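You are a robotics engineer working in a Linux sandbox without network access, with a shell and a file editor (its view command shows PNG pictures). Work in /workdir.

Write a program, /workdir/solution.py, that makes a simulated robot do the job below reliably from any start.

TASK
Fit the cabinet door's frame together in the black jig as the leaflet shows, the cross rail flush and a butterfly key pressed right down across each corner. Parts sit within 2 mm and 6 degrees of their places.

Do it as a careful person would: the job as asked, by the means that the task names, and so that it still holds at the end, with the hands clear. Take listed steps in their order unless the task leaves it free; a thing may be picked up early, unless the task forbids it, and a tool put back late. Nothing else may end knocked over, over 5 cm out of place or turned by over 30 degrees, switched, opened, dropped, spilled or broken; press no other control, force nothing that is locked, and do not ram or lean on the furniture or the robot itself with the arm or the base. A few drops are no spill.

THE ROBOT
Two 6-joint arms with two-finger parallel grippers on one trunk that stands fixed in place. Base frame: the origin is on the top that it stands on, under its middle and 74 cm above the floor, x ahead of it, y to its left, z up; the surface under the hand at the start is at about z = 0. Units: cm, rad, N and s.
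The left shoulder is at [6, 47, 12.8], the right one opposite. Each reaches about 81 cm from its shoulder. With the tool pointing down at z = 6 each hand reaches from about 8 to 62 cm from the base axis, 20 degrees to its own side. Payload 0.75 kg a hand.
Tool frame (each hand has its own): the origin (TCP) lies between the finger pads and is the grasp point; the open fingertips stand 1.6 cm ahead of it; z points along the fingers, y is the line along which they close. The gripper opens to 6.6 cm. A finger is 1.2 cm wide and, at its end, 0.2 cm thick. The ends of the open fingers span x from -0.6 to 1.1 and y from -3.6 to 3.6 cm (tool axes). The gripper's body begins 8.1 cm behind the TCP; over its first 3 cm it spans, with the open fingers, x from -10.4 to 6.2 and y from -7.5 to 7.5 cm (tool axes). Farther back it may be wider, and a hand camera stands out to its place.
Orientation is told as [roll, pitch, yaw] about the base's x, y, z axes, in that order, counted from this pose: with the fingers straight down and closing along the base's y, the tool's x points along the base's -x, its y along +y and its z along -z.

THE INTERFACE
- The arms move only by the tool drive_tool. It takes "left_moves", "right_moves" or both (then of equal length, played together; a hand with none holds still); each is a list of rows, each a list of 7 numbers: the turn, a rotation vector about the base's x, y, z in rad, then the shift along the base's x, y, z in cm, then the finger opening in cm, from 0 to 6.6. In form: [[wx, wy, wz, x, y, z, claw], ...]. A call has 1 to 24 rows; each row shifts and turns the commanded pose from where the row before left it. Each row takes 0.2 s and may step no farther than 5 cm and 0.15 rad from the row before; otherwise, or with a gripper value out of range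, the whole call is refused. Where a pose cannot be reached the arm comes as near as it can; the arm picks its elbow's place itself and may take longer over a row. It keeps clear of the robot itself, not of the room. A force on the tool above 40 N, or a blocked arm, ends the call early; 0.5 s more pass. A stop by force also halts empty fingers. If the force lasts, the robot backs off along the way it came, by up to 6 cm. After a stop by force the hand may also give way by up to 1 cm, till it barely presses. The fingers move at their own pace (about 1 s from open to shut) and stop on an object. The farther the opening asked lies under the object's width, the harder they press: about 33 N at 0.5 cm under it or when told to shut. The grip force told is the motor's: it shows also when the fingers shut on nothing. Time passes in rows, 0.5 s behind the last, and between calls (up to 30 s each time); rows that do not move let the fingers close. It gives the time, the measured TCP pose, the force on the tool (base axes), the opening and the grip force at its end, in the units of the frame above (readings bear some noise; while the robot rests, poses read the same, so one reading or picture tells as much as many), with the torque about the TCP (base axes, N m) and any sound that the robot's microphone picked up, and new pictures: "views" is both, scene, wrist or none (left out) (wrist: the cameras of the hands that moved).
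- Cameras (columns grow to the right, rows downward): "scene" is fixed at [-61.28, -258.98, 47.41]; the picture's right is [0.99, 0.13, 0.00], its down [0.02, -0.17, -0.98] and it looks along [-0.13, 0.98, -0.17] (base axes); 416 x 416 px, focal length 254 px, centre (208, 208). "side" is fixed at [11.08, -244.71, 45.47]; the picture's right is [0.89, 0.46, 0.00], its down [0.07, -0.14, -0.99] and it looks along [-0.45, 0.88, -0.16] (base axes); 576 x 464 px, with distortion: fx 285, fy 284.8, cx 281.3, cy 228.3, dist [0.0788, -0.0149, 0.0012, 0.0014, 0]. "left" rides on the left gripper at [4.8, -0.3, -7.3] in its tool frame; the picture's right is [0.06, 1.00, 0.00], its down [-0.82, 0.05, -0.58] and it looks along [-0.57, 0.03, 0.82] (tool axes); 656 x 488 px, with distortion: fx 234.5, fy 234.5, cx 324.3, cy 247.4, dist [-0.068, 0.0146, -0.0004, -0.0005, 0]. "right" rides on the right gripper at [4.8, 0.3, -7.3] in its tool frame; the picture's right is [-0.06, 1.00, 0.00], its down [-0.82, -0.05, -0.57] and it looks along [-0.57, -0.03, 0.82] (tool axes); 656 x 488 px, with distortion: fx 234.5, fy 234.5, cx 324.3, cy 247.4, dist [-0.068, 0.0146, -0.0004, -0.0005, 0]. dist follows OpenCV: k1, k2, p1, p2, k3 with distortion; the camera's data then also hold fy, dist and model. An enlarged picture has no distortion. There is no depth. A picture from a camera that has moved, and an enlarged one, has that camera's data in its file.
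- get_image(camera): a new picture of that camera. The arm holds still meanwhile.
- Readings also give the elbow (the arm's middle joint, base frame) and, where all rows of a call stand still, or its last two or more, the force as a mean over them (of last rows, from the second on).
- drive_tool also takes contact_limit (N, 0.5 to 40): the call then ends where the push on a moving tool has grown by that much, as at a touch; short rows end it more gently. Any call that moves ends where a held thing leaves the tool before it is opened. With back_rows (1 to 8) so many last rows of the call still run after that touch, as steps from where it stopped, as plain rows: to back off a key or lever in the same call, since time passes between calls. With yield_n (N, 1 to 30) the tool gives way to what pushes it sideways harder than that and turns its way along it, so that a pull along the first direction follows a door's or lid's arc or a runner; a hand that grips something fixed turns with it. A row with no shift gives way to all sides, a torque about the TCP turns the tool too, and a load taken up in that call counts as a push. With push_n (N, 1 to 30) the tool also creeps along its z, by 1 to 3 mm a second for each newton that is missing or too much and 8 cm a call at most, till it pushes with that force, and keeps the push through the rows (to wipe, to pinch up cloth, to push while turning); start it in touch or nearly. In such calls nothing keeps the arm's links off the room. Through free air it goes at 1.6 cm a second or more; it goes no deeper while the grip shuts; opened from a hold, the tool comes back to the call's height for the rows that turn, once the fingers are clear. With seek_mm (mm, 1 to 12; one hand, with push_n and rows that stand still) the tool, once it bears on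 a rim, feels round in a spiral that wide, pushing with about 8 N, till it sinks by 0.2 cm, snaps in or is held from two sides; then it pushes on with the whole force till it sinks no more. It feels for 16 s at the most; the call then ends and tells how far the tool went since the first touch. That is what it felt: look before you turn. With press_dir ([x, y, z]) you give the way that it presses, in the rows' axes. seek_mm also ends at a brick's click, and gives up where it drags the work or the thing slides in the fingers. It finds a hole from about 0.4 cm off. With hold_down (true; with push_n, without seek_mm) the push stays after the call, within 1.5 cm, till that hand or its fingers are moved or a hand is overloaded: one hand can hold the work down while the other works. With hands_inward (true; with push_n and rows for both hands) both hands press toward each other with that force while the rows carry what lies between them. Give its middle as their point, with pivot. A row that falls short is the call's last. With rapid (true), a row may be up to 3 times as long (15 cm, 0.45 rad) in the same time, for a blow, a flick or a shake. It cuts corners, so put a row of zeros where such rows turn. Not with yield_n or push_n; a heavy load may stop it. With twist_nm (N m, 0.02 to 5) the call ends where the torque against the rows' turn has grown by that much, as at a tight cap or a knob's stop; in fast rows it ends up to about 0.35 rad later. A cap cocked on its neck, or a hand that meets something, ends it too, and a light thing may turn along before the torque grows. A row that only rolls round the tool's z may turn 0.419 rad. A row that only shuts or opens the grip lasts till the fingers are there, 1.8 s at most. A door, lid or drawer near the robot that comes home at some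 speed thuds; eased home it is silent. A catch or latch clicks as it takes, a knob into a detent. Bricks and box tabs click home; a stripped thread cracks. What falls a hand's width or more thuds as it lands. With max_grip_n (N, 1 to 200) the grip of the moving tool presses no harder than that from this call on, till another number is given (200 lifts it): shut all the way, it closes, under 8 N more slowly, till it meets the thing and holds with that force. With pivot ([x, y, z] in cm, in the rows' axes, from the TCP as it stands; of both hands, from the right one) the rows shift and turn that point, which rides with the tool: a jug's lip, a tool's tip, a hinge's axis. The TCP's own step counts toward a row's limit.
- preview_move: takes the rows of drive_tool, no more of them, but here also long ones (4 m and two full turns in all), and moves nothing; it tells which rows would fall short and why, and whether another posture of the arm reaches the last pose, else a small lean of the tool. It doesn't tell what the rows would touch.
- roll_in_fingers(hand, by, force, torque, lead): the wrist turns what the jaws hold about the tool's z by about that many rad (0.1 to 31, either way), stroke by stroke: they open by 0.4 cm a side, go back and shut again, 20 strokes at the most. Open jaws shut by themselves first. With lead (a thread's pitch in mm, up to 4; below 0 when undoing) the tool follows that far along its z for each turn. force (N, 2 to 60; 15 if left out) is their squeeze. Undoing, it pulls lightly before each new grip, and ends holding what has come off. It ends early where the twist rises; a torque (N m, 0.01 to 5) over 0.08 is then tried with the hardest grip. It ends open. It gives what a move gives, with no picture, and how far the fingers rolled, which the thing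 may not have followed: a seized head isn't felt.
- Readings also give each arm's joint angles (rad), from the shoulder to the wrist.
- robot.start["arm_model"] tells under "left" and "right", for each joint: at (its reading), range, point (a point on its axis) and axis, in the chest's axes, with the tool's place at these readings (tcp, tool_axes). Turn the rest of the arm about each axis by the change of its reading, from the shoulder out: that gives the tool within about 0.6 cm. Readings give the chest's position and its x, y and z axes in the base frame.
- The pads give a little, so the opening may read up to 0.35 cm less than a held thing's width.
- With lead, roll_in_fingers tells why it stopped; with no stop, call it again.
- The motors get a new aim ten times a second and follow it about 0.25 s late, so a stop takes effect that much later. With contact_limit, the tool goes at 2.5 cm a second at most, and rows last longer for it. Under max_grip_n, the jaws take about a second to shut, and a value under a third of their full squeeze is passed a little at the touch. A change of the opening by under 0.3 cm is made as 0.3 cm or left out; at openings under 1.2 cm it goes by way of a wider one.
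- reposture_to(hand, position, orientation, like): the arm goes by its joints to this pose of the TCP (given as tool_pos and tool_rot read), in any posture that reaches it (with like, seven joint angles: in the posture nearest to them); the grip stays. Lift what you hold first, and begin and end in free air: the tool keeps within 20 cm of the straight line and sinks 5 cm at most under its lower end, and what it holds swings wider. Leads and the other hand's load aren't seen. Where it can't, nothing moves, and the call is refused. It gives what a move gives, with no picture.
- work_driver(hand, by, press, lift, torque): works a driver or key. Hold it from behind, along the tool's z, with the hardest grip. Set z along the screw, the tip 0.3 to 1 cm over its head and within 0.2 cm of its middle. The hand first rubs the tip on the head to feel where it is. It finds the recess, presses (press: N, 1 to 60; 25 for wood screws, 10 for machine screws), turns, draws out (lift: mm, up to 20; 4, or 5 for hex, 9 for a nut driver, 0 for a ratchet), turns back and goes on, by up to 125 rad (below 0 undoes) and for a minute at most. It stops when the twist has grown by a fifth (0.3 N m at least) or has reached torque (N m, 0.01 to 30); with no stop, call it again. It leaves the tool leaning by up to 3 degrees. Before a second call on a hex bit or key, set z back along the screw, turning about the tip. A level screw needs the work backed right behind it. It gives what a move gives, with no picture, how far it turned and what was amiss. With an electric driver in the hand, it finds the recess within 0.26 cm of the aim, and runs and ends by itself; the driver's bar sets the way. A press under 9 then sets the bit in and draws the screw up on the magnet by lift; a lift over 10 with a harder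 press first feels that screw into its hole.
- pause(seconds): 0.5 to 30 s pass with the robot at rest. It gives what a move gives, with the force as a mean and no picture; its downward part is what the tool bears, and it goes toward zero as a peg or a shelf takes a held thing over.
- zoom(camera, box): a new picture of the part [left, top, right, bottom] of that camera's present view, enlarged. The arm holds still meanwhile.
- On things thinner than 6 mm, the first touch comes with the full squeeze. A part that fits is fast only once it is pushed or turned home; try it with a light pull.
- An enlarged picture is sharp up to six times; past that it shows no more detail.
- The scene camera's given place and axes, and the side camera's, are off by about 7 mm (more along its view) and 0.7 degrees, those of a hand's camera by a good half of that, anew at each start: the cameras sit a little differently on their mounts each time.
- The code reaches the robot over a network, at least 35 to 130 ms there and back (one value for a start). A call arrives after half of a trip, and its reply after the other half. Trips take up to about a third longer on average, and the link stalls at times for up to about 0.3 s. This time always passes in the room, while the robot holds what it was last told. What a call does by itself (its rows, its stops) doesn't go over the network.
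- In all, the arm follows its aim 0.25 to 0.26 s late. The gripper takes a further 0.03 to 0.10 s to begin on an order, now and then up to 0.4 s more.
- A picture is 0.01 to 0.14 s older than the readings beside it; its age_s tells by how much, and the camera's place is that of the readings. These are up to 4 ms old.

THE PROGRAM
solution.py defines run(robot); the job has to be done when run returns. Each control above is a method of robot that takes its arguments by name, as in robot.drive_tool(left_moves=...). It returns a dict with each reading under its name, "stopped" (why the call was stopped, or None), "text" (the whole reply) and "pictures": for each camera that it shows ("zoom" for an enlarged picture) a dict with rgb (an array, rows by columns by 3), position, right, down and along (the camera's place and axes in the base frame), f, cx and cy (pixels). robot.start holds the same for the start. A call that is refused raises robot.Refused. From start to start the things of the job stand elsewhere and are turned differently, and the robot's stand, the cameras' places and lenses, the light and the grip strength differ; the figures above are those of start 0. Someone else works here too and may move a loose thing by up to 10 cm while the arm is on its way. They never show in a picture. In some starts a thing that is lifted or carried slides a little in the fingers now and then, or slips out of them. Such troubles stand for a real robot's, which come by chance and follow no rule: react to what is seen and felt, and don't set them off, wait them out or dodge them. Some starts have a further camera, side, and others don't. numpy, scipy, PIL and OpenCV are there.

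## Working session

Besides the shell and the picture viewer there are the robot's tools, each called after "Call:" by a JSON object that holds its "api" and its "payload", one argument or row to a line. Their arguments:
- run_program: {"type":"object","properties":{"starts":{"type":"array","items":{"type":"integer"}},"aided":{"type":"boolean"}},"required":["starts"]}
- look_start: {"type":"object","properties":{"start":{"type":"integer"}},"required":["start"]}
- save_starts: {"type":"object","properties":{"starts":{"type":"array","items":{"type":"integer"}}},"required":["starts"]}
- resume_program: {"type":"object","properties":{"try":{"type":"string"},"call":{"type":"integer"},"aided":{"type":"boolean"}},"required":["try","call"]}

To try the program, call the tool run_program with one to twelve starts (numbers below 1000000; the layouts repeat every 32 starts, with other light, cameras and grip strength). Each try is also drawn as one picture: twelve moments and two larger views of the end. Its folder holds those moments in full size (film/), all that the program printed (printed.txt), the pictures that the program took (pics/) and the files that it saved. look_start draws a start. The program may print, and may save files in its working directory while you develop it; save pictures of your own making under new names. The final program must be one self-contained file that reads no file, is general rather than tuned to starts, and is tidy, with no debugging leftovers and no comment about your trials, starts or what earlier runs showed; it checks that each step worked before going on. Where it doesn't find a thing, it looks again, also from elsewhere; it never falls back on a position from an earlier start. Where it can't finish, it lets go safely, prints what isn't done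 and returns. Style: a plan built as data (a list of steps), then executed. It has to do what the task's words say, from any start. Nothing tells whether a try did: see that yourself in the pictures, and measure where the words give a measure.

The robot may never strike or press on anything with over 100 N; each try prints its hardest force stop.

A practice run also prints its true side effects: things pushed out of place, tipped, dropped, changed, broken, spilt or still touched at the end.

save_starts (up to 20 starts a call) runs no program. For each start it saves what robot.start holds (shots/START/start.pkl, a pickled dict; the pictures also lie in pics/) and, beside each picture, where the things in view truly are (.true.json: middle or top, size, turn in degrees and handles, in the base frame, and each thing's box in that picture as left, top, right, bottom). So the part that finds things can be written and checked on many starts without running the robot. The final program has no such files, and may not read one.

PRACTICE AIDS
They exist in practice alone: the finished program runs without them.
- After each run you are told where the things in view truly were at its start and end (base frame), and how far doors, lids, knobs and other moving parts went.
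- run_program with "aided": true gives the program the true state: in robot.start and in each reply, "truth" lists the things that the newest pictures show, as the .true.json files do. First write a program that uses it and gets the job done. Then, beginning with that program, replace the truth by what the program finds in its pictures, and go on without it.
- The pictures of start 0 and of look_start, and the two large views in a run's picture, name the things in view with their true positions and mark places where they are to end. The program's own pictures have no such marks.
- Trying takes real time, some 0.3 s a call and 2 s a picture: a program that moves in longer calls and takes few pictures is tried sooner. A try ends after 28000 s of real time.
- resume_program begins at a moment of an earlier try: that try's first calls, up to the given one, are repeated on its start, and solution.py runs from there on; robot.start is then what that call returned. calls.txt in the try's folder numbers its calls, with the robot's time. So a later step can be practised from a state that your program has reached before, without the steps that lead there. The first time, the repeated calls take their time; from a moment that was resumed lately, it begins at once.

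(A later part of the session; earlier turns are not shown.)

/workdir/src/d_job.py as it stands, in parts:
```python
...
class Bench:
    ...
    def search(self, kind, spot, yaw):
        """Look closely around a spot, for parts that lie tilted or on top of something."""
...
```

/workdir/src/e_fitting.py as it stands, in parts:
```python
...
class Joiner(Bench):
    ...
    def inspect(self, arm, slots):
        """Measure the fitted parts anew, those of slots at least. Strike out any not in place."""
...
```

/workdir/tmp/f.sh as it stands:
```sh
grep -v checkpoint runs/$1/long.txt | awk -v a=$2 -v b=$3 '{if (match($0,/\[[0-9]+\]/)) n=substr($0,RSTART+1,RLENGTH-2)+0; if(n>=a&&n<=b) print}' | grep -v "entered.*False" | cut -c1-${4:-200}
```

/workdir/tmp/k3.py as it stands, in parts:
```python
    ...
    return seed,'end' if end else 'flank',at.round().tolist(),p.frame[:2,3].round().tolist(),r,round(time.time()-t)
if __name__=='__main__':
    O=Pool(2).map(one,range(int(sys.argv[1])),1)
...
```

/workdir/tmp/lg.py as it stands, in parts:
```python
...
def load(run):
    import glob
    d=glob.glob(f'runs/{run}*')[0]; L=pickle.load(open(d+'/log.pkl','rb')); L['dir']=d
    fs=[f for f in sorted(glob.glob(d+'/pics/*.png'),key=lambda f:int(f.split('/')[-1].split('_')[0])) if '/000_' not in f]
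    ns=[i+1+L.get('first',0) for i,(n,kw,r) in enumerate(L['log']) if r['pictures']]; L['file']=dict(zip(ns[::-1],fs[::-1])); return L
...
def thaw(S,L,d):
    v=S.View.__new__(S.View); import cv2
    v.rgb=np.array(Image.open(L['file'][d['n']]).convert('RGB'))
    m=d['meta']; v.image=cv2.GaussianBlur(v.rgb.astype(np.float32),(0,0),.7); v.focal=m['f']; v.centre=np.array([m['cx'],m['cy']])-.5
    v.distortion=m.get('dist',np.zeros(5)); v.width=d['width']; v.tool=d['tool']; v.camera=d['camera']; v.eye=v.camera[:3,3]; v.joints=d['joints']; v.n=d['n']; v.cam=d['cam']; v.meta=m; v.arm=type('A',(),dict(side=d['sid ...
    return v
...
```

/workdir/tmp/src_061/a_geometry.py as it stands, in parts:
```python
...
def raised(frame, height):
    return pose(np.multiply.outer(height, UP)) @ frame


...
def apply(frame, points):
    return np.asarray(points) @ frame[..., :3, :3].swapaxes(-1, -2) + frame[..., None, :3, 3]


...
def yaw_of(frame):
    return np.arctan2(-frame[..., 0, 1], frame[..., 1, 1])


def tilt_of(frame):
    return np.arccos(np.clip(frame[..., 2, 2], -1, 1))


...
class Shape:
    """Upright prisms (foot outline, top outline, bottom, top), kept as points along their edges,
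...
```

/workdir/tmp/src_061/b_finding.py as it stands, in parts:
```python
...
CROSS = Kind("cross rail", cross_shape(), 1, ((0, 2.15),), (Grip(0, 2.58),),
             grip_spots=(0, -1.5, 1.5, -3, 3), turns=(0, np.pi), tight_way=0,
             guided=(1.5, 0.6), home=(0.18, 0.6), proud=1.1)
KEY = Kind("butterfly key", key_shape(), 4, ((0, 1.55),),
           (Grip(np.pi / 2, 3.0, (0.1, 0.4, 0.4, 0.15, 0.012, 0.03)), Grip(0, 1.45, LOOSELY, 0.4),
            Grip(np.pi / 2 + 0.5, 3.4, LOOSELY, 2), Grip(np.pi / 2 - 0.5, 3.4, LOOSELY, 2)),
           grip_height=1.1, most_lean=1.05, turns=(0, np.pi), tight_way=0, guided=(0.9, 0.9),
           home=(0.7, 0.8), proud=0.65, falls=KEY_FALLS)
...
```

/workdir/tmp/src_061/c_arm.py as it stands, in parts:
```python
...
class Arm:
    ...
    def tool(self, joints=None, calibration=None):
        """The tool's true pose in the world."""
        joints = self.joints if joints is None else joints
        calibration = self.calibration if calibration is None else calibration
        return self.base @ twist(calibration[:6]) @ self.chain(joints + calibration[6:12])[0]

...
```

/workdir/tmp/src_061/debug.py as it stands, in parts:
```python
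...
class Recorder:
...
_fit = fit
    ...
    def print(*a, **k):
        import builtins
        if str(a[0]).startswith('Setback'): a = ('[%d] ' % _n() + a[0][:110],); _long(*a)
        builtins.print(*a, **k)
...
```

```bash
cd /workdir && ls runs/063_start166/pics | awk -F_ '$1>=598 && $1<=626' | grep png; cat tmp/z8.py; cat tmp/ov.py | head -40
```

```text
598_zoom.png
615_right.png
import sys; sys.path[:0]=['tmp']
from lg import *; import solution as S, cv2
L=load(sys.argv[1]); ims=[]
for call in sys.argv[3:]:
    N=[n for n in L['notes'] if n[1]==sys.argv[2] and n[3][0]['n']==int(call)]
    print([(round(n[8],2),n[9]) for n in N]); n=N[0]
    v=thaw(S,L,n[3][0]); sh=getattr(S,n[1]).shape
    print(S.untwist(S.inv(n[2])@n[7]))
    for fr in (n[2],n[7]):
        p,a,f,s,px=v.match(sh,fr,n[6],0.25,n[5][-1]); U=v.project(S.apply(fr,p)); 
        if fr is n[2]: lo=np.maximum(U.min(0)-45,0).astype(int); hi=(U.max(0)+45).astype(int)
        k=700/max(hi-lo); im=cv2.resize(v.rgb[lo[1]:hi[1],lo[0]:hi[0]],None,fx=k,fy=k,interpolation=cv2.INTER_CUBIC)
        for u,ff,ss,pp in zip(U,f,s,px):
            col=(255,0,0) if ss<=.05 else (0,255,0) if abs(ff)<1.3*np.hypot(.5*pp,.2*n[5][-1]) else (255,255,0)
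            cv2.circle(im,tuple(((u-lo+.5)*k).astype(int)),2,col,-1)
        ims.append(im)
mont(ims,2,'tmp/a.png')
"""ov.py RUN first_call last_call [scale] [cols]: pictures with fits drawn"""
import sys; sys.path[:0]=['tmp']
from lg import *; import solution as S, cv2
L=load(sys.argv[1]); a,b=int(sys.argv[2]),int(sys.argv[3]); sc=float(sys.argv[4]) if len(sys.argv)>4 else 1; cols=int(sys.argv[5]) if len(sys.argv)>5 else 3
F={}
for n in L['notes']:
    if n[0]=='fit':
        for d in n[3]:
            if a<=d['n']<=b: F.setdefault(d['n'],[d,{}])[1][n[1],tuple((n[7][:2,3]/4).round())]=n
ims=[]
for k in sorted(L['file']):
    if not a<=k<=b: continue
    if k not in F: im=np.array(Image.open(L['file'][k]).convert('RGB')); txt=''
    else:
        d,fs=F[k]; v=thaw(S,L,d); im=v.rgb.copy(); txt=''
        for (name,_),n in fs.items():
            sh=getattr(S,name); sh=getattr(sh,'shape',sh)
            im=draw(S,v,sh,n[7],n[6],im,(0,255,0) if n[8]>.65 else (255,0,0)); txt+=' %s%.2f'%(name[0],n[8])
        for sd in (1,-1):
            for u in v.project(S.apply(v.tool,S.finger_corners(v.width,sd)[:4])): cv2.circle(im,tuple(u.round().astype(int)),1,(255,0,255),-1)
    im=cv2.resize(im,None,fx=656/max(im.shape[1],im.shape[0]*656/488),fy=656/max(im.shape[1],im.shape[0]*656/488),interpolation=cv2.INTER_AREA)
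    cv2.putText(im,str(k)+txt,(5,22),0,.7,(255,255,0),2); ims.append(im)
mont(ims,min(cols,len(ims)),'tmp/a.png',sc)
```

```bash
cd /workdir && ls runs/063_start166/pics | grep png | tr '\n' ' ' | cut -c1-3000; python tmp/ov.py 063_start166 586 624 1 3; cat tmp/lg.py
```

```text
000_left.png 000_right.png 000_scene.png 000_side.png 011_left.png 013_left.png 015_left.png 018_left.png 020_left.png 024_left.png 026_left.png 029_left.png 032_left.png 034_left.png 036_left.png 039_left.png 041_left.png 043_left.png 046_left.png 048_left.png 050_left.png 056_right.png 058_right.png 061_right.png 063_right.png 066_right.png 068_right.png 071_right.png 073_right.png 075_right.png 078_right.png 080_right.png 082_right.png 085_right.png 087_right.png 089_right.png 096_left.png 102_left.png 111_left.png 114_left.png 142_right.png 149_right.png 158_right.png 161_right.png 178_right.png 180_right.png 186_left.png 192_left.png 201_left.png 204_left.png 226_right.png 233_right.png 242_right.png 245_right.png 265_right.png 267_right.png 269_right.png 274_right.png 286_right.png 289_right.png 316_right.png 318_right.png 321_right.png 328_right.png 337_right.png 341_right.png 368_right.png 370_right.png 376_left.png 382_left.png 393_left.png 396_left.png 415_right.png 421_right.png 430_right.png 433_right.png 452_right.png 468_right.png 470_right.png 473_right.png 479_right.png 486_right.png 487_zoom.png 489_right.png 490_zoom.png 506_right.png 522_right.png 524_right.png 528_right.png 534_right.png 542_right.png 543_zoom.png 545_right.png 546_zoom.png 562_right.png 577_right.png 579_right.png 581_right.png 586_right.png 594_right.png 595_zoom.png 597_right.png 598_zoom.png 615_right.png 631_right.png 633_right.png 636_right.png 641_right.png 649_right.png 650_zoom.png 652_right.png 653_zoom.png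 674_right.png 682_left.png 684_left.png 686_left.png 689_left.png 691_left.png 693_left.png 695_left.png 697_left.png 699_left.png 703_right.png 705_right.png 707_right.png 709_right.png 711_right.png 713_right.png 715_right.png 717_right.png 719_right.png 722_right.png 724_right.png 727_right.png 736_left.png 738_left.png 740_left.png 742_left.png 744_left.png 746_left.png 748_left.png 750_left.png 752_left.png 756_right.png 758_right.png 760_right.png 762_right.png 764_right.png 766_right.png 768_right.png 771_right.png 773_right.png 775_right.png 777_right.png 779_right.png 781_right.png 784_right.png 790_right.png 797_right.png 798_zoom.png 800_right.png 801_zoom.png 827_right.png 834_right.png 841_right.png 842_zoom.png 845_right.png 846_zoom.png 861_right.png 876_right.png 878_right.png 880_right.png 882_right.png 885_right.png 887_right.png 
import pickle,sys,numpy as np
sys.path.insert(0,'.')
from PIL import Image
np.set_printoptions(precision=3,suppress=True,linewidth=200)
def load(run):
    import glob
    d=glob.glob(f'runs/{run}*')[0]; L=pickle.load(open(d+'/log.pkl','rb')); L['dir']=d
    fs=[f for f in sorted(glob.glob(d+'/pics/*.png'),key=lambda f:int(f.split('/')[-1].split('_')[0])) if '/000_' not in f]
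    ns=[i+1+L.get('first',0) for i,(n,kw,r) in enumerate(L['log']) if r['pictures']]; L['file']=dict(zip(ns[::-1],fs[::-1])); return L
def mont(ims,cols,out,sc=1):
    w=int(max(i.shape[1] for i in ims)*sc); h=int(max(i.shape[0] for i in ims)*sc)
    W=Image.new('RGB',(w*cols,h*((len(ims)+cols-1)//cols)))
    for k,i in enumerate(ims):
        I=Image.fromarray(i); W.paste(I.resize((int(I.width*sc),int(I.height*sc)),Image.LANCZOS),((k%cols)*w,(k//cols)*h))
    W.save(out)
def thaw(S,L,d):
    v=S.View.__new__(S.View); import cv2
    v.rgb=np.array(Image.open(L['file'][d['n']]).convert('RGB'))
    m=d['meta']; v.image=cv2.GaussianBlur(v.rgb.astype(np.float32),(0,0),.7); v.focal=m['f']; v.centre=np.array([m['cx'],m['cy']])-.5
    v.distortion=m.get('dist',np.zeros(5)); v.width=d['width']; v.tool=d['tool']; v.camera=d['camera']; v.eye=v.camera[:3,3]; v.joints=d['joints']; v.n=d['n']; v.cam=d['cam']; v.meta=m; v.arm=type('A',(),dict(side=d['side']))
    return v
def truths(L):
    th={}
    for r in [L['start']]+[r for _,_,r in L['log']]:
        t=r.get('truth')
        if not t: continue
        for x in (t['things'] if isinstance(t,dict) and 'things' in t else t): th[(x['name'],tuple(x['centre']))]=x
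    return list(th.values())
def draw(S,v,shape,frame,screens=(),im=None,col=(0,255,0)):
    import cv2
    im=v.rgb.copy() if im is None else im
    p,a,f,_,_=shape.edges_from(S.apply(S.inv(frame),v.eye)[0],frame[2,:3]); P=S.apply(frame,p[f]); P=P[v.shows(P,screens)]
    for u in v.project(P): cv2.circle(im,tuple(np.round(u*16).astype(int)),12,col,-1,cv2.LINE_AA,4)
    return im
```

View /workdir/tmp/a.png

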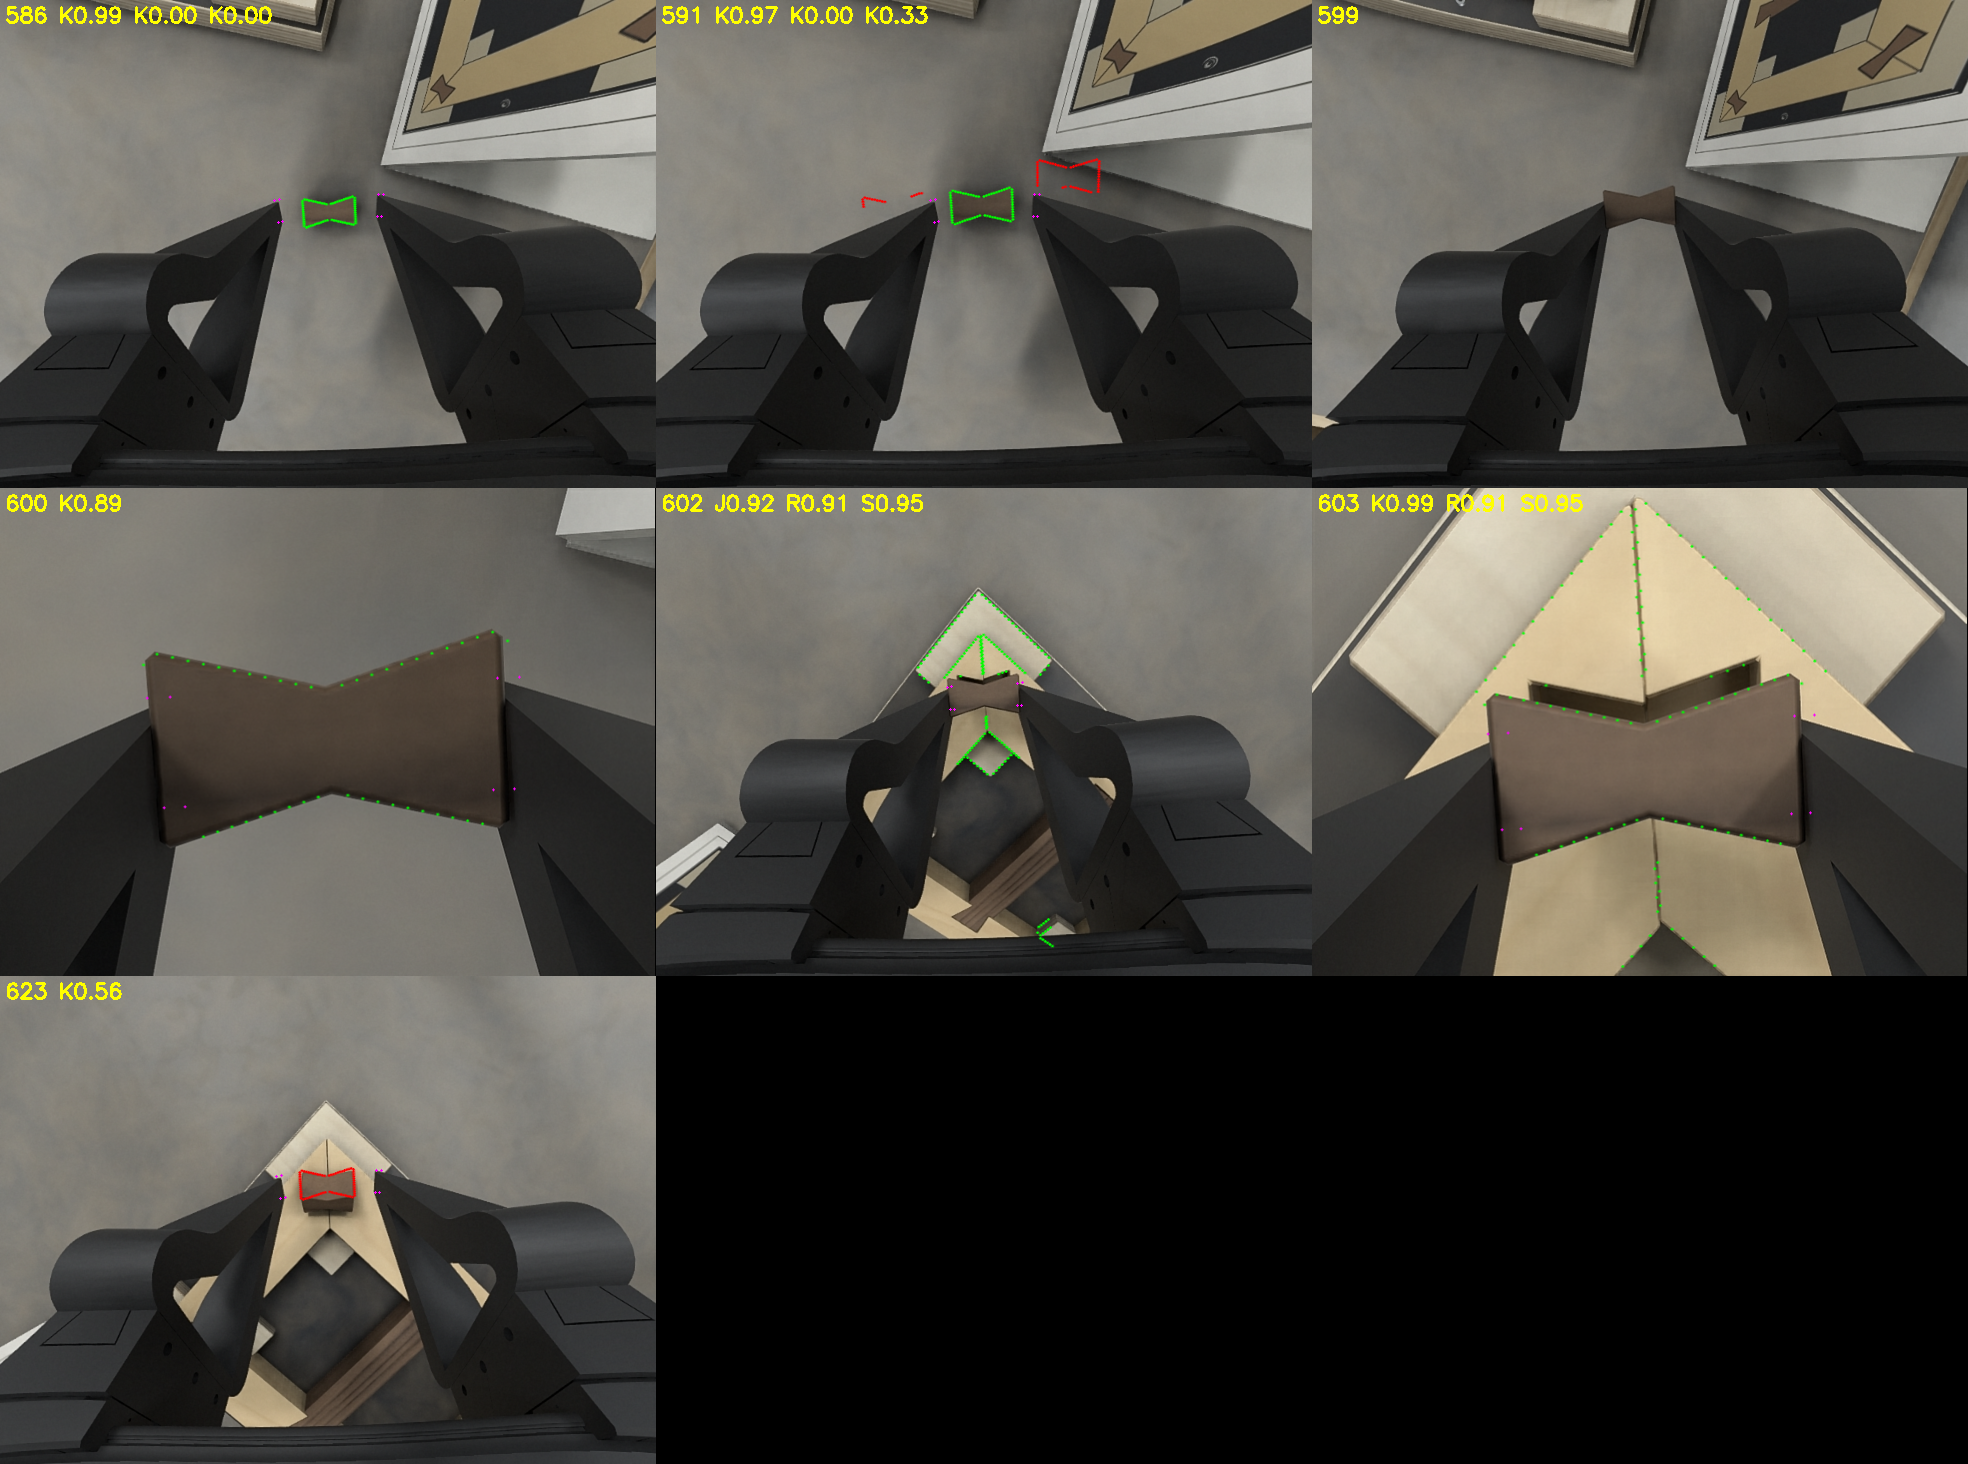

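```bash
cd /workdir && cat > tmp/ks.py <<'EOF'
import glob,re,sys,numpy as np
rows=[]
for f in sorted(glob.glob('runs/05[3-9]*/long.txt')+glob.glob('runs/06*/long.txt')+glob.glob('runs/07*/long.txt')):
    if len(sys.argv)>1 and f[5:8]<sys.argv[1]: continue
    L=[l for l in open(f) if 'checkpoint' not in l]
    for i,l in enumerate(L):
        if ' gauge ' in l and 'load w' in L[i-1] and ' K' in L[i-1] and i+1<len(L) and 'settle' in L[i+1]:
            cnt=int(re.search(r'K[\d.]+/(\d+)',L[i-1]).group(1)); d=[float(x) for x in L[i-1].split()[-6:]]
            d0=[float(x) for x in L[i-2].split()[-6:]] if 'load w' in L[i-2] else [0]*6
            m=re.search(r'settle (\w+) n (\d+) wig (\d+)',L[i+1]); z=float(re.findall(r',(-?[\d.]+)\*?\(',L[i+1])[-1])
            nxt=L[i+2] if i+2<len(L) else ''
            lean=[re.search(r'lean ([\d.]+)',x) for x in L[:i] if ' span ' in x]; lean=float(lean[-1].group(1)) if lean else -1
            rows.append((f[5:-9],re.search(r'\[(\d+)\]',l).group(1),cnt,lean,m.group(1),int(m.group(3)),z,d0[3],d[3],'entered' in nxt and 'True' in nxt))
for lo,hi in ((0,90),(90,115),(115,200)):
    R=[r for r in rows if lo<=r[2]<hi]
    if R: print(lo,hi,len(R),'wig mean %.1f'%np.mean([r[5] for r in R]),'>=4:',sum(r[5]>=4 for r in R),'fail',sum(not r[9] for r in R),'roll sd %.3f %.3f'%(np.std([r[7] for r in R]),np.std([r[8] for r in R])))
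for r in rows:
    if r[5]>=4 or not r[9]: print(r)
EOF
python tmp/ks.py
```

```text
0 90 35 wig mean 1.7 >=4: 6 fail 3 roll sd 0.041 0.069
90 115 58 wig mean 0.8 >=4: 0 fail 0 roll sd 0.009 0.014
115 200 82 wig mean 0.9 >=4: 1 fail 0 roll sd 0.017 0.019
('058_start109', '936', 70, 0.15, 'True', 7, -2.2, -0.017, 0.044, True)
('058_start118', '363', 59, 0.3, 'False', 12, 10.1, 0.013, 0.119, False)
('058_start118', '388', 59, 0.3, 'True', 4, 6.1, 0, 0.005, True)
('059_start142', '525', 70, 0.15, 'True', 8, 8.0, -0.015, -0.04, False)
('059_start144', '608', 60, 0.45, 'True', 4, 4.5, 0.02, -0.106, True)
('063_start164', '648', 122, 0.0, 'True', 6, 1.2, -0.034, 0.025, True)
('063_start166', '603', 70, 0.45, 'True', 9, 7.9, 0.067, -0.145, False)
```

```bash
cd /workdir && cat >> tmp/ks.py <<'EOF'
z=np.array([r[6] for r in rows]); ok=np.array([r[9] for r in rows])
for a in range(-4,11): print(a, ((z>=a)&(z<a+1)&ok).sum(), ((z>=a)&(z<a+1)&~ok).sum(), end=' | ')
print()
for r in rows:
    if r[6]>=6: print(r)
EOF
python tmp/ks.py | tail -25; sh tmp/f.sh 058_start118 350 410 220;  sh tmp/f.sh 059_start142 510 560 220
```

```text
90 115 58 wig mean 0.8 >=4: 0 fail 0 roll sd 0.009 0.014
115 200 82 wig mean 0.9 >=4: 1 fail 0 roll sd 0.017 0.019
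('058_start109', '936', 70, 0.15, 'True', 7, -2.2, -0.017, 0.044, True)
('058_start118', '363', 59, 0.3, 'False', 12, 10.1, 0.013, 0.119, False)
('058_start118', '388', 59, 0.3, 'True', 4, 6.1, 0, 0.005, True)
('059_start142', '525', 70, 0.15, 'True', 8, 8.0, -0.015, -0.04, False)
('059_start144', '608', 60, 0.45, 'True', 4, 4.5, 0.02, -0.106, True)
('063_start164', '648', 122, 0.0, 'True', 6, 1.2, -0.034, 0.025, True)
('063_start166', '603', 70, 0.45, 'True', 9, 7.9, 0.067, -0.145, False)
-4 0 0 | -3 1 0 | -2 1 0 | -1 4 0 | 0 27 0 | 1 34 0 | 2 27 0 | 3 26 0 | 4 23 0 | 5 17 0 | 6 11 0 | 7 1 1 | 8 0 1 | 9 0 0 | 10 0 1 | 
('056_start31', '475', 122, 0.0, 'True', 0, 6.4, 0.002, 0.001, True)
('056_start31', '673', 70, 0.3, 'True', 0, 6.9, -0.029, 0.024, True)
('058_start106', '601', 122, 0.0, 'True', 1, 6.4, 0.02, -0.002, True)
('058_start118', '363', 59, 0.3, 'False', 12, 10.1, 0.013, 0.119, False)
('058_start118', '388', 59, 0.3, 'True', 4, 6.1, 0, 0.005, True)
('058_start121', '797', 70, 0.15, 'True', 0, 6.4, -0.023, 0.051, True)
('058_start122', '541', 122, 0.0, 'True', 1, 6.4, 0.028, -0.028, True)
('059_start130', '520', 70, 0.45, 'True', 2, 6.2, 0.041, -0.083, True)
('059_start142', '525', 70, 0.15, 'True', 8, 8.0, -0.015, -0.04, False)
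('059_start147', '434', 122, 0.3, 'True', 0, 6.9, -0.004, 0.036, True)
('059_start149', '547', 110, 0.0, 'True', 1, 6.4, -0.002, 0.008, True)
('062_start31', '734', 122, 0.0, 'True', 1, 6.6, 0.002, -0.003, True)
('063_start164', '599', 111, 0.15, 'True', 0, 7.0, 0.004, 0.001, True)
('063_start166', '445', 122, 0.15, 'True', 0, 6.5, 0.005, 0.004, True)
('063_start166', '603', 70, 0.45, 'True', 9, 7.9, 0.067, -0.145, False)
  [351] locate K1.00/70 0.00 0.02 0.03 -0.01
  [359] load w 2.88 K0.51/70 K0.92/59 K0.90/59 K0.90/70 0.126 0.220 0.068 0.013 0.002 -0.010
  [363] load w 2.88 K0.76/59 K0.92/59 K0.97/59 K0.66/59 0.014 0.197 0.118 0.119 -0.000 0.004
  [363] gauge J0.83/87 R0.94/97 S0.94/93 0.182 -0.058 -0.012 0.000 0.000 0.029
  [384] settle False n 19 wig 12 0.1,-0.7,10.2*(10) 0.1,-0.4,10.1*(11) 0.2,0.5,9.7*(11) -0.1,0.7,9.7*(11) -0.1,-0.2,9.8*(11) -0.6,-0.8,9.8*(11) 0.2,-2.1,10.0*(9) -0.3,-2.0,10.1*(11) -33 40 -13 F -5 -2 14
  [388] load w 2.88 K0.92/59 K0.88/59 K0.93/59 K0.63/59 -0.018 0.013 0.060 0.005 -0.002 0.003
  [388] gauge J0.96/68 R0.97/79 S0.99/67 0.070 -0.060 0.005 0.000 0.000 -0.026
  [400] settle True n 10 wig 4 0.3,-0.9,13.3(0) 0.1,-0.4,11.6(0) 0.2,-1.4,11.4(2) 0.7,-1.5,10.9(4) 2.0,2.1,9.6*(4) 2.4,1.5,8.9*(5) 2.7,2.1,8.1*(6) 2.6,2.1,6.1*(6) -8 1 -2 F -5 -7 8
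  [404] entered butterfly key K0.99/70 K0.96/70 K0.94/70 0.02 0.00 0.15 -0.01 0.00 0.01 True
  [513] locate K1.00/70 -0.00 0.00 -0.03 0.00
  [521] load w 2.89 K0.98/81 K1.00/70 K1.00/70 K0.99/70 -0.007 -0.148 -0.146 -0.015 -0.001 -0.003
  [525] load w 2.89 K0.96/70 K1.00/70 K1.00/70 K0.97/70 -0.008 -0.157 -0.246 -0.040 -0.001 0.001
  [525] gauge J0.78/139 R0.93/107 S0.94/109 -0.096 0.118 0.051 0.000 0.000 0.035
  [541] settle True n 14 wig 8 1.4,1.7,8.4*(5) 1.2,1.8,8.5*(7) 1.0,2.0,8.3*(9) 1.8,2.2,8.2*(10) 1.6,2.2,8.2*(11) 1.3,2.3,8.1*(11) 1.1,2.3,8.0*(11) 0.0,2.4,8.0*(11) 53 7 -15 F 7 7 14
[545] Setback in 'fit the near left key': the near left key has not stayed in
```

```bash
cd /workdir && cat tmp/fin.py; python - <<'EOF'
import sys; sys.path[:0]=['tmp']
from lg import *
L=load('063_start166')
for n in (602,603,623):
    t=L['log'][n-1][2]['truth']
    t=t['things'] if isinstance(t,dict) else t
    for x in t:
        if 'key' in x['name'] or 'jig' in x['name']: print(n,x)
EOF
```

```text
import sys,glob; sys.path[:0]=['tmp']
from lg import *
W=np.array([(7.5,0,2.4),(0,11,2.4),(0,0,2.4),(7.3,10.8,3.1)])
for d in sorted(glob.glob('runs/%s*'%sys.argv[1])):
    L=load(d[5:]); T=[r['truth'] for _,_,r in L['log'] if r.get('truth') and r['pictures']][-2:]
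    th={}
    for t in T:
        for x in (t['things'] if isinstance(t,dict) else t):
            if any(w in x['name'] for w in ('rail','side','key')): th[(x['name'],)+tuple(np.round(x['centre'],0))]=x
    c=np.mean([x['centre'] for x in th.values() if 'maple' in x['name']],0)*[1,1,0]
    E=np.array([min((abs(np.array(x['centre'])-c)-w for w in W),key=np.linalg.norm) for x in th.values()])
    print(d[5:],len(th),'xy %.2f z %.2f tilt %d'%(np.linalg.norm(E[:,:2],axis=1).max(),abs(E[:,2]).max(),max(x['tilt'] for x in th.values())),end=' | ')
602 {'name': 'walnut butterfly key', 'centre': [43.3, -4.2, 3.1], 'size': [3.0, 1.7, 2.0], 'yaw': 135.0, 'tilt': 0, 'foot_top_z': [2.1, 4.1]}
602 {'name': 'walnut butterfly key', 'centre': [28.7, -4.3, 3.1], 'size': [3.0, 1.7, 2.0], 'yaw': 47.0, 'tilt': 0, 'foot_top_z': [2.1, 4.1]}
602 {'name': 'walnut butterfly key', 'centre': [43.3, -25.8, 3.1], 'size': [3.0, 1.7, 2.0], 'yaw': -134.0, 'tilt': 0, 'foot_top_z': [2.1, 4.1]}
602 {'name': 'walnut butterfly key', 'centre': [28.9, -25.7, 6.4], 'size': [3.0, 1.7, 2.0], 'yaw': -45.0, 'tilt': 5, 'foot_top_z': [5.3, 7.5]}
603 {'name': 'walnut butterfly key', 'centre': [43.3, -4.2, 3.1], 'size': [3.0, 1.7, 2.0], 'yaw': 135.0, 'tilt': 0, 'foot_top_z': [2.1, 4.1]}
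603 {'name': 'walnut butterfly key', 'centre': [28.7, -4.3, 3.1], 'size': [3.0, 1.7, 2.0], 'yaw': 47.0, 'tilt': 0, 'foot_top_z': [2.1, 4.1]}
603 {'name': 'walnut butterfly key', 'centre': [43.3, -25.8, 3.1], 'size': [3.0, 1.7, 2.0], 'yaw': -134.0, 'tilt': 0, 'foot_top_z': [2.1, 4.1]}
603 {'name': 'walnut butterfly key', 'centre': [28.9, -25.7, 6.4], 'size': [3.0, 1.7, 2.0], 'yaw': -45.0, 'tilt': 5, 'foot_top_z': [5.3, 7.5]}
623 {'name': 'walnut butterfly key', 'centre': [43.3, -4.2, 3.1], 'size': [3.0, 1.7, 2.0], 'yaw': 135.0, 'tilt': 0, 'foot_top_z': [2.1, 4.1]}
623 {'name': 'walnut butterfly key', 'centre': [28.7, -4.2, 3.1], 'size': [3.0, 1.7, 2.0], 'yaw': 46.0, 'tilt': 0, 'foot_top_z': [2.1, 4.1]}
623 {'name': 'walnut butterfly key', 'centre': [43.3, -25.8, 3.1], 'size': [3.0, 1.7, 2.0], 'yaw': -134.0, 'tilt': 0, 'foot_top_z': [2.1, 4.1]}
623 {'name': 'walnut butterfly key', 'centre': [28.9, -25.7, 3.8], 'size': [3.0, 1.7, 2.0], 'yaw': -46.0, 'tilt': 53, 'foot_top_z': [2.5, 5.2]}
```

```bash
cd /workdir && cat > tmp/kb.py <<'EOF'
"""benchmark of the key's measurement in the fingers against the truth"""
import sys,glob,pickle,os; sys.path[:0]=['tmp']
from lg import *; import solution as S
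def things(r):
    t=r.get('truth') or []
    return t['things'] if isinstance(t,dict) else t
def cases(d):
    L=load(d[5:]); out=[]
    T=[r for _,_,r in L['log'] if r.get('truth') and r['pictures']][-2:]
    th={(x['name'],)+tuple(np.round(x['centre'],0)):x for r in T for x in things(r) if 'maple rail' in x['name'] or 'maple side' in x['name']}
    if len(th)!=4 or any(abs(x['centre'][2]-2.4)>.05 for x in th.values()): return out
    c=np.mean([x['centre'] for x in th.values()],0)*[1,1,0]+[0,0,1.5]
    N=L['notes']; Z={}
    for i,n in enumerate(N):
        if n[1]=='KEY' and n[3][0]['cam']=='zoom': Z.setdefault(n[3][0]['n'],i)
    Z=sorted(Z.items())
    for (n1,i1),(n2,i2) in zip(Z,Z[1:]):
        if n2-n1<7 and N[i2+4][1]=='JIG' and N[i2+5][1]=='RAIL' and N[i1][4][0]==0.1:
            jig=N[i2+4][7]; est=S.apply(S.inv(jig)@N[i2][7],(0,0,1))[0]
            K=[x for x in things(L['log'][n2-1-L.get('first',0)][2]) if 'key' in x['name']]
            x=min(K,key=lambda x:S.norm(np.array(x['centre'])-c-est))
            vs=[thaw(S,L,N[i][3][0]) for i in (i1,i2)]
            for v in vs: v.arm=None; v.image=v.image.astype(np.float16); v.rgb=None
            out.append(dict(run=d[5:],n=n2,views=vs,start=N[i1][2],jig=jig,true=np.array(x['centre'])-c,tilt=x['tilt']))
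    return out
if __name__=='__main__':
    from multiprocessing import Pool
    D=[d for d in sorted(glob.glob('runs/05[4-9]*')+glob.glob('runs/063*')) if os.path.exists(d+'/log.pkl') and len(glob.glob(d+'/pics/*.png'))>30]
    with Pool(4) as p: C=sum(p.map(cases,D),[])
    pickle.dump(C,open('tmp/kb.pkl','wb')); print(len(C))
EOF
nproc; time python tmp/kb.py; ls -la tmp/kb.pkl
cat > tmp/kc.py <<'EOF'
import sys,pickle; sys.path[:0]=['tmp']
from lg import *; import solution as S, inspect
from multiprocessing import Pool
C=pickle.load(open('tmp/kb.pkl','rb'))
src=inspect.getsource(S.Shape.edges_from).replace('> 0.25','> LEAST[0]')
import textwrap; S.LEAST=[0.25]; exec(textwrap.dedent(src),S.__dict__); S.Shape.edges_from=S.edges_from
sh=S.KEY.shape; slack=S.KEY.grips[0].slack
def measure(start,v,least=0.25,tight=slack,wide=slack,bonus=0.04,**k):
    S.LEAST[0]=least
    kept=S._fit(sh,start,[v],tight,(0.12,0.1,0.07),margin=-0.1); kept.score+=bonus
    slid=[S._fit(sh,S.raised(start,-w),[v],wide,(0.5,0.3,0.2,0.1,0.07),margin=-0.1) for w in (0,0.5,-0.7)]
    return max(kept,*slid,key=lambda s:s.score)
def one(a):
    i,opt=a; c=C[i]; v1,v2=c['views']
    for v in c['views']: v.image=v.image.astype(np.float32)
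    sh.bevel=opt.get('bevel',0.03)
    f1=measure(c['start'],v1,**opt); f2=measure(v2.tool@S.inv(v1.tool)@f1.frame,v2,**opt)
    F=S.inv(c['jig'])@f2.frame; e=(S.apply(F,(0,0,1))[0]-c['true'])@F[:3,:3]
    eye=S.apply(S.inv(c['start']),v1.eye)[0]; 
    return [abs(eye[1])/eye[2],e[0],e[1]*np.sign(eye[1]),e[2],np.degrees(S.tilt_of(F))-c['tilt'],f2.score]
def report(opt,show=0):
    with Pool(4) as p: R=np.array(p.map(one,[(i,opt) for i in range(len(C))]))
    print(opt)
    for lo,hi in ((0,.12),(.12,.22),(.22,.36),(.36,9)):
        r=R[(R[:,0]>=lo)&(R[:,0]<hi)]
        if len(r): print('  view %.2f n %3d  mean'%(lo,len(r)),r[:,1:].mean(0).round(2),'rms',np.sqrt((r[:,1:5]**2).mean(0)).round(2),'max',abs(r[:,1:5]).max(0).round(2))
    if show:
        for c,r in zip(C,R):
            if abs(r[4])>2.5 or abs(r[3])>.3: print('    ',c['run'],c['n'],r.round(2),c['tilt'])
if __name__=='__main__':
    for a in sys.argv[1:]: report(eval('dict(%s)'%a),1 if 'show' in a else 0)
EOF
OMP_NUM_THREADS=1 OPENBLAS_NUM_THREADS=1 python tmp/kc.py "show=1" "least=0.1" "least=0.05"
```

```text
2
164
-rw-r--r-- 1 agent agent 631713489 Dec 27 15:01 tmp/kb.pkl
{'show': 1}
  view 0.00 n  12  mean [0.01 0.01 0.1  0.15 0.93] rms [0.05 0.05 0.23 4.04] max [ 0.12  0.11  0.59 10.16]
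  view 0.12 n   6  mean [-0.03 -0.06 -0.15  0.93  0.99] rms [0.05 0.08 0.19 1.55] max [0.07 0.14 0.39 2.64]
  view 0.22 n  22  mean [-0.01 -0.04 -0.14  0.18  1.  ] rms [0.04 0.07 0.16 1.15] max [0.11 0.17 0.28 3.53]
  view 0.36 n 124  mean [ 0.   -0.06 -0.1  -0.07  0.95] rms [0.04 0.09 0.11 0.72] max [0.11 0.34 0.28 2.02]
     056_start31 673 [ 0.13 -0.06 -0.14 -0.39 -0.56  0.97] 2
     058_start118 363 [ 0.14  0.03 -0.07 -0.1   2.64  0.92] 1
     058_start121 743 [ 0.01  0.   -0.09  0.16 -3.71  0.84] 4
     059_start142 471 [ 0.01  0.02  0.01 -0.02  4.25  1.04] 3
     059_start142 616 [  0.02  -0.03  -0.04   0.59 -10.16   0.75] 12
     059_start144 608 [ 0.01 -0.04 -0.03  0.2   4.38  1.01] 2
     063_start160 612 [ 0.23  0.04 -0.07 -0.28 -3.53  1.04] 4
     063_start165 697 [ 0.01  0.07 -0.01  0.09  4.11  1.  ] 4
     063_start166 603 [ 0.01 -0.    0.05  0.08  3.27  1.01] 5
     063_start169 580 [ 0.17  0.02 -0.02 -0.11  2.55  1.  ] 2
{'least': 0.1}
  view 0.00 n  12  mean [0.01 0.01 0.1  0.15 0.93] rms [0.05 0.05 0.23 4.04] max [ 0.12  0.11  0.59 10.16]
  view 0.12 n   6  mean [-0.04 -0.05 -0.21  1.32  0.98] rms [0.05 0.06 0.23 1.38] max [0.06 0.11 0.34 1.82]
  view 0.22 n  22  mean [-0.01 -0.03 -0.13  0.21  1.  ] rms [0.04 0.05 0.14 0.65] max [0.11 0.11 0.2  1.2 ]
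  view 0.36 n 124  mean [ 0.   -0.06 -0.1  -0.07  0.95] rms [0.04 0.09 0.11 0.72] max [0.11 0.34 0.28 2.02]
{'least': 0.05}
  view 0.00 n  12  mean [ 0.01 -0.02  0.12 -1.54  0.92] rms [0.05 0.06 0.23 4.16] max [ 0.12  0.11  0.59 10.16]
  view 0.12 n   6  mean [-0.04 -0.05 -0.22  1.34  0.97] rms [0.05 0.06 0.23 1.39] max [0.07 0.11 0.34 1.88]
  view 0.22 n  22  mean [-0.01 -0.03 -0.13  0.21  1.  ] rms [0.04 0.05 0.14 0.65] max [0.11 0.11 0.2  1.2 ]
  view 0.36 n 124  mean [ 0.   -0.06 -0.1  -0.07  0.95] rms [0.04 0.09 0.11 0.72] max [0.11 0.34 0.28 2.02]
real	0m5.954s
user	0m8.001s
sys	0m2.503s
```

```bash
cd /workdir && export OMP_NUM_THREADS=1 OPENBLAS_NUM_THREADS=1; T="(0.1,0.4,0.4,0.02,0.012,0.03)"; T2="(0.1,0.4,0.4,0.04,0.012,0.03)"; T3="(0.1,0.4,0.4,0.01,0.012,0.03)"; python tmp/kc.py "least=0.12,bevel=0.05" "least=0.12,bevel=0.06" "least=0.12,bevel=0.05,tight=$T" "least=0.12,bevel=0.05,tight=$T,wide=$T" "least=0.12,bevel=0.05,tight=$T2,wide=$T2" "least=0.12,bevel=0.05,tight=$T3,wide=$T3,show=1"
```

```text
{'least': 0.12, 'bevel': 0.05}
  view 0.00 n  12  mean [ 0.01 -0.03  0.09 -1.13  0.9 ] rms [0.05 0.08 0.22 3.72] max [0.12 0.16 0.6  9.99]
  view 0.12 n   6  mean [-0.04 -0.03 -0.12  0.96  1.  ] rms [0.05 0.05 0.15 1.38] max [0.07 0.09 0.29 2.17]
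  view 0.22 n  22  mean [-0.01 -0.   -0.04  0.14  0.98] rms [0.04 0.04 0.07 0.57] max [0.11 0.1  0.15 0.99]
  view 0.36 n 124  mean [ 0.   -0.03 -0.04 -0.07  0.94] rms [0.04 0.07 0.07 0.72] max [0.11 0.29 0.25 2.05]
{'least': 0.12, 'bevel': 0.06}
  view 0.00 n  12  mean [0.01 0.01 0.04 0.33 0.91] rms [0.05 0.1  0.14 3.53] max [0.12 0.22 0.28 7.18]
  view 0.12 n   6  mean [-0.03 -0.03 -0.06  0.38  0.99] rms [0.05 0.05 0.08 1.33] max [0.07 0.11 0.11 1.79]
  view 0.22 n  22  mean [-0.01  0.01 -0.    0.09  0.98] rms [0.04 0.04 0.05 0.52] max [0.11 0.09 0.1  0.88]
  view 0.36 n 124  mean [ 0.   -0.01 -0.01 -0.07  0.94] rms [0.04 0.06 0.06 0.72] max [0.11 0.27 0.23 1.97]
{'least': 0.12, 'bevel': 0.05, 'tight': (0.1, 0.4, 0.4, 0.02, 0.012, 0.03)}
  view 0.00 n  12  mean [ 0.01 -0.02  0.11 -2.    0.9 ] rms [0.05 0.08 0.23 3.36] max [0.12 0.16 0.6  9.99]
  view 0.12 n   6  mean [-0.04 -0.03 -0.09  0.79  0.99] rms [0.05 0.04 0.11 1.04] max [0.07 0.08 0.18 1.49]
  view 0.22 n  22  mean [-0.01 -0.   -0.04  0.12  0.98] rms [0.04 0.04 0.07 0.59] max [0.11 0.1  0.15 0.94]
  view 0.36 n 124  mean [ 0.   -0.03 -0.04 -0.16  0.94] rms [0.04 0.07 0.07 0.66] max [0.11 0.3  0.24 1.78]
{'least': 0.12, 'bevel': 0.05, 'tight': (0.1, 0.4, 0.4, 0.02, 0.012, 0.03), 'wide': (0.1, 0.4, 0.4, 0.02, 0.012, 0.03)}
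  view 0.00 n  12  mean [ 0.01 -0.    0.1  -1.18  0.89] rms [0.05 0.06 0.18 2.57] max [0.12 0.09 0.27 8.51]
  view 0.12 n   6  mean [-0.04 -0.04 -0.12  0.46  0.99] rms [0.05 0.06 0.17 0.91] max [0.07 0.14 0.37 1.33]
  view 0.22 n  22  mean [-0.01  0.   -0.04  0.11  0.98] rms [0.04 0.04 0.07 0.58] max [0.11 0.1  0.15 0.94]
  view 0.36 n 124  mean [ 0.   -0.03 -0.04 -0.15  0.94] rms [0.04 0.07 0.07 0.65] max [0.11 0.3  0.24 1.78]
{'least': 0.12, 'bevel': 0.05, 'tight': (0.1, 0.4, 0.4, 0.04, 0.012, 0.03), 'wide': (0.1, 0.4, 0.4, 0.04, 0.012, 0.03)}
  view 0.00 n  12  mean [ 0.01 -0.01  0.13 -1.4   0.89] rms [0.05 0.05 0.24 2.81] max [0.12 0.09 0.61 9.2 ]
  view 0.12 n   6  mean [-0.04 -0.04 -0.1   0.26  0.98] rms [0.05 0.05 0.13 1.24] max [0.08 0.12 0.21 1.76]
  view 0.22 n  22  mean [-0.01  0.   -0.04  0.12  0.98] rms [0.04 0.04 0.07 0.57] max [0.11 0.1  0.15 0.98]
  view 0.36 n 124  mean [ 0.   -0.03 -0.04 -0.09  0.94] rms [0.04 0.07 0.07 0.7 ] max [0.11 0.29 0.25 1.98]
{'least': 0.12, 'bevel': 0.05, 'tight': (0.1, 0.4, 0.4, 0.01, 0.012, 0.03), 'wide': (0.1, 0.4, 0.4, 0.01, 0.012, 0.03), 'show': 1}
  view 0.00 n  12  mean [ 0.01 -0.01  0.08 -1.13  0.91] rms [0.05 0.06 0.17 2.61] max [0.12 0.1  0.28 8.63]
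  view 0.12 n   6  mean [-0.04 -0.04 -0.14  0.09  0.97] rms [0.06 0.07 0.19 0.5 ] max [0.1  0.14 0.37 0.9 ]
  view 0.22 n  22  mean [-0.01  0.   -0.03  0.04  0.98] rms [0.04 0.04 0.06 0.58] max [0.11 0.1  0.14 0.96]
  view 0.36 n 124  mean [ 0.   -0.03 -0.04 -0.24  0.93] rms [0.04 0.07 0.07 0.59] max [0.11 0.31 0.23 1.72]
     056_start31 673 [ 0.13 -0.06 -0.14 -0.37 -0.36  1.  ] 2
     059_start142 616 [ 0.02  0.05 -0.1  -0.08 -8.63  0.97] 12
```

```bash
cd /workdir && export OMP_NUM_THREADS=1 OPENBLAS_NUM_THREADS=1; cat > tmp/cb.py <<'EOF'
import sys,glob,pickle,os; sys.path[:0]=['tmp']
from lg import *; import solution as S
from kb import things
def cases(d):
    L=load(d[5:]); out=[]
    T=[r for _,_,r in L['log'] if r.get('truth') and r['pictures']][-2:]
    th={(x['name'],)+tuple(np.round(x['centre'],0)):x for r in T for x in things(r) if 'maple rail' in x['name'] or 'maple side' in x['name']}
    if len(th)!=4 or any(abs(x['centre'][2]-2.4)>.05 for x in th.values()): return out
    c=np.mean([x['centre'] for x in th.values()],0)*[1,1,0]+[0,0,1.5]
    N=L['notes']; Z={}
    for i,n in enumerate(N):
        if n[1]=='CROSS' and n[5]==(0.12,0.1,0.07): Z.setdefault(n[3][0]['n'],i)
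    Z=sorted(Z.items())
    for (n1,i1),(n2,i2) in zip(Z,Z[1:]):
        if n2-n1<7 and N[i2+4][1]=='JIG' and N[i2+5][1]=='RAIL':
            jig=N[i2+4][7]
            x=[x for x in things(L['log'][n2-1-L.get('first',0)][2]) if 'cross' in x['name']][0]
            vs=[thaw(S,L,N[i][3][0]) for i in (i1,i2)]
            for v in vs: v.arm=None; v.image=v.image.astype(np.float16); v.rgb=None
            out.append(dict(run=d[5:],n=n2,views=vs,start=N[i1][2],jig=jig,true=np.array(x['centre'])-c,tilt=x['tilt'],yaw=x['yaw']))
    return out
if __name__=='__main__':
    from multiprocessing import Pool
    D=[d for d in sorted(glob.glob('runs/05[3-9]*')+glob.glob('runs/063*')) if os.path.exists(d+'/log.pkl') and len(glob.glob(d+'/pics/*.png'))>30]
    with Pool(2) as p: C=sum(p.map(cases,D),[])
    pickle.dump(C,open('tmp/cb.pkl','wb')); print(len(C))
EOF
python tmp/cb.py
cat > tmp/cc.py <<'EOF'
import sys,pickle; sys.path[:0]=['tmp']
from lg import *; import solution as S, inspect
from multiprocessing import Pool
C=pickle.load(open('tmp/cb.pkl','rb'))
sh=S.CROSS.shape; slack=S.CROSS.grips[0].slack
def measure(start,v,tight=slack,wide=slack,bonus=0.04,**k):
    kept=S._fit(sh,start,[v],tight,(0.12,0.1,0.07)); kept.score+=bonus
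    slid=[S._fit(sh,S.raised(start,-w),[v],wide,(0.5,0.3,0.2,0.1,0.07)) for w in (0,0.5,-0.7)]
    return max(kept,*slid,key=lambda s:s.score)
def one(a):
    i,opt=a; c=C[i]; v1,v2=c['views']
    for v in c['views']: v.image=v.image.astype(np.float32)
    sh.bevel=opt.get('bevel',0.04)
    f1=measure(c['start'],v1,**opt); f2=measure(v2.tool@S.inv(v1.tool)@f1.frame,v2,**opt)
    F=S.inv(c['jig'])@f2.frame; e=(S.apply(F,(0,0,.9))[0]-c['true'])@F[:3,:3]
    eye=S.apply(S.inv(c['start']),v1.eye)[0]
    return [e[0]*np.sign(eye[0]),e[1],e[2],np.degrees(S.tilt_of(F))-c['tilt'],(np.degrees(S.yaw_of(F))-c['yaw']+90)%180-90,f2.score]
def report(opt,show=0):
    with Pool(2) as p: r=np.array(p.map(one,[(i,opt) for i in range(len(C))]))
    print(opt,'mean',r.mean(0).round(2),'rms',np.sqrt((r[:,:5]**2).mean(0)).round(2),'max',abs(r[:,:5]).max(0).round(2))
    if show:
        for c,q in zip(C,r):
            if abs(q[3])>1.5 or abs(q[:3]).max()>.2 or c['run'] in('063_start164','058_start109','058_start122'): print('    ',c['run'],c['n'],q.round(2),c['tilt'])
if __name__=='__main__':
    for a in sys.argv[1:]: report(eval('dict(%s)'%a),1 if 'show' in a else 0)
EOF
python tmp/cc.py show=1 bevel=0.06 bevel=0.08 bevel=0.02
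```

```text
52
{'show': 1} mean [ 0.03 -0.02  0.01 -0.12 -0.02  0.92] rms [0.06 0.04 0.05 0.61 0.29] max [0.12 0.12 0.14 1.9  0.55]
     058_start109 463 [ 0.01  0.01  0.06 -0.43  0.34  0.94] 1
     058_start109 585 [-0.   -0.04 -0.01  0.28 -0.19  0.96] 0
     058_start122 396 [ 0.03  0.01 -0.09  0.54  0.15  0.92] 0
     059_start136 427 [-0.07 -0.09 -0.1   1.9  -0.1   0.94] 8
     063_start164 374 [ 0.04 -0.05 -0.    0.14  0.16  0.92] 0
     063_start164 491 [ 0.05  0.03 -0.01 -1.64  0.2   0.91] 2
{'bevel': 0.06} mean [ 0.03 -0.02  0.03 -0.1  -0.02  0.93] rms [0.06 0.04 0.06 0.61 0.29] max [0.13 0.12 0.16 2.02 0.55]
{'bevel': 0.08} mean [ 0.04 -0.02  0.04 -0.09 -0.02  0.94] rms [0.06 0.04 0.07 0.61 0.28] max [0.12 0.13 0.18 2.13 0.5 ]
{'bevel': 0.02} mean [ 0.03 -0.02 -0.   -0.1  -0.02  0.9 ] rms [0.06 0.04 0.05 0.61 0.3 ] max [0.13 0.12 0.13 1.77 0.57]
```

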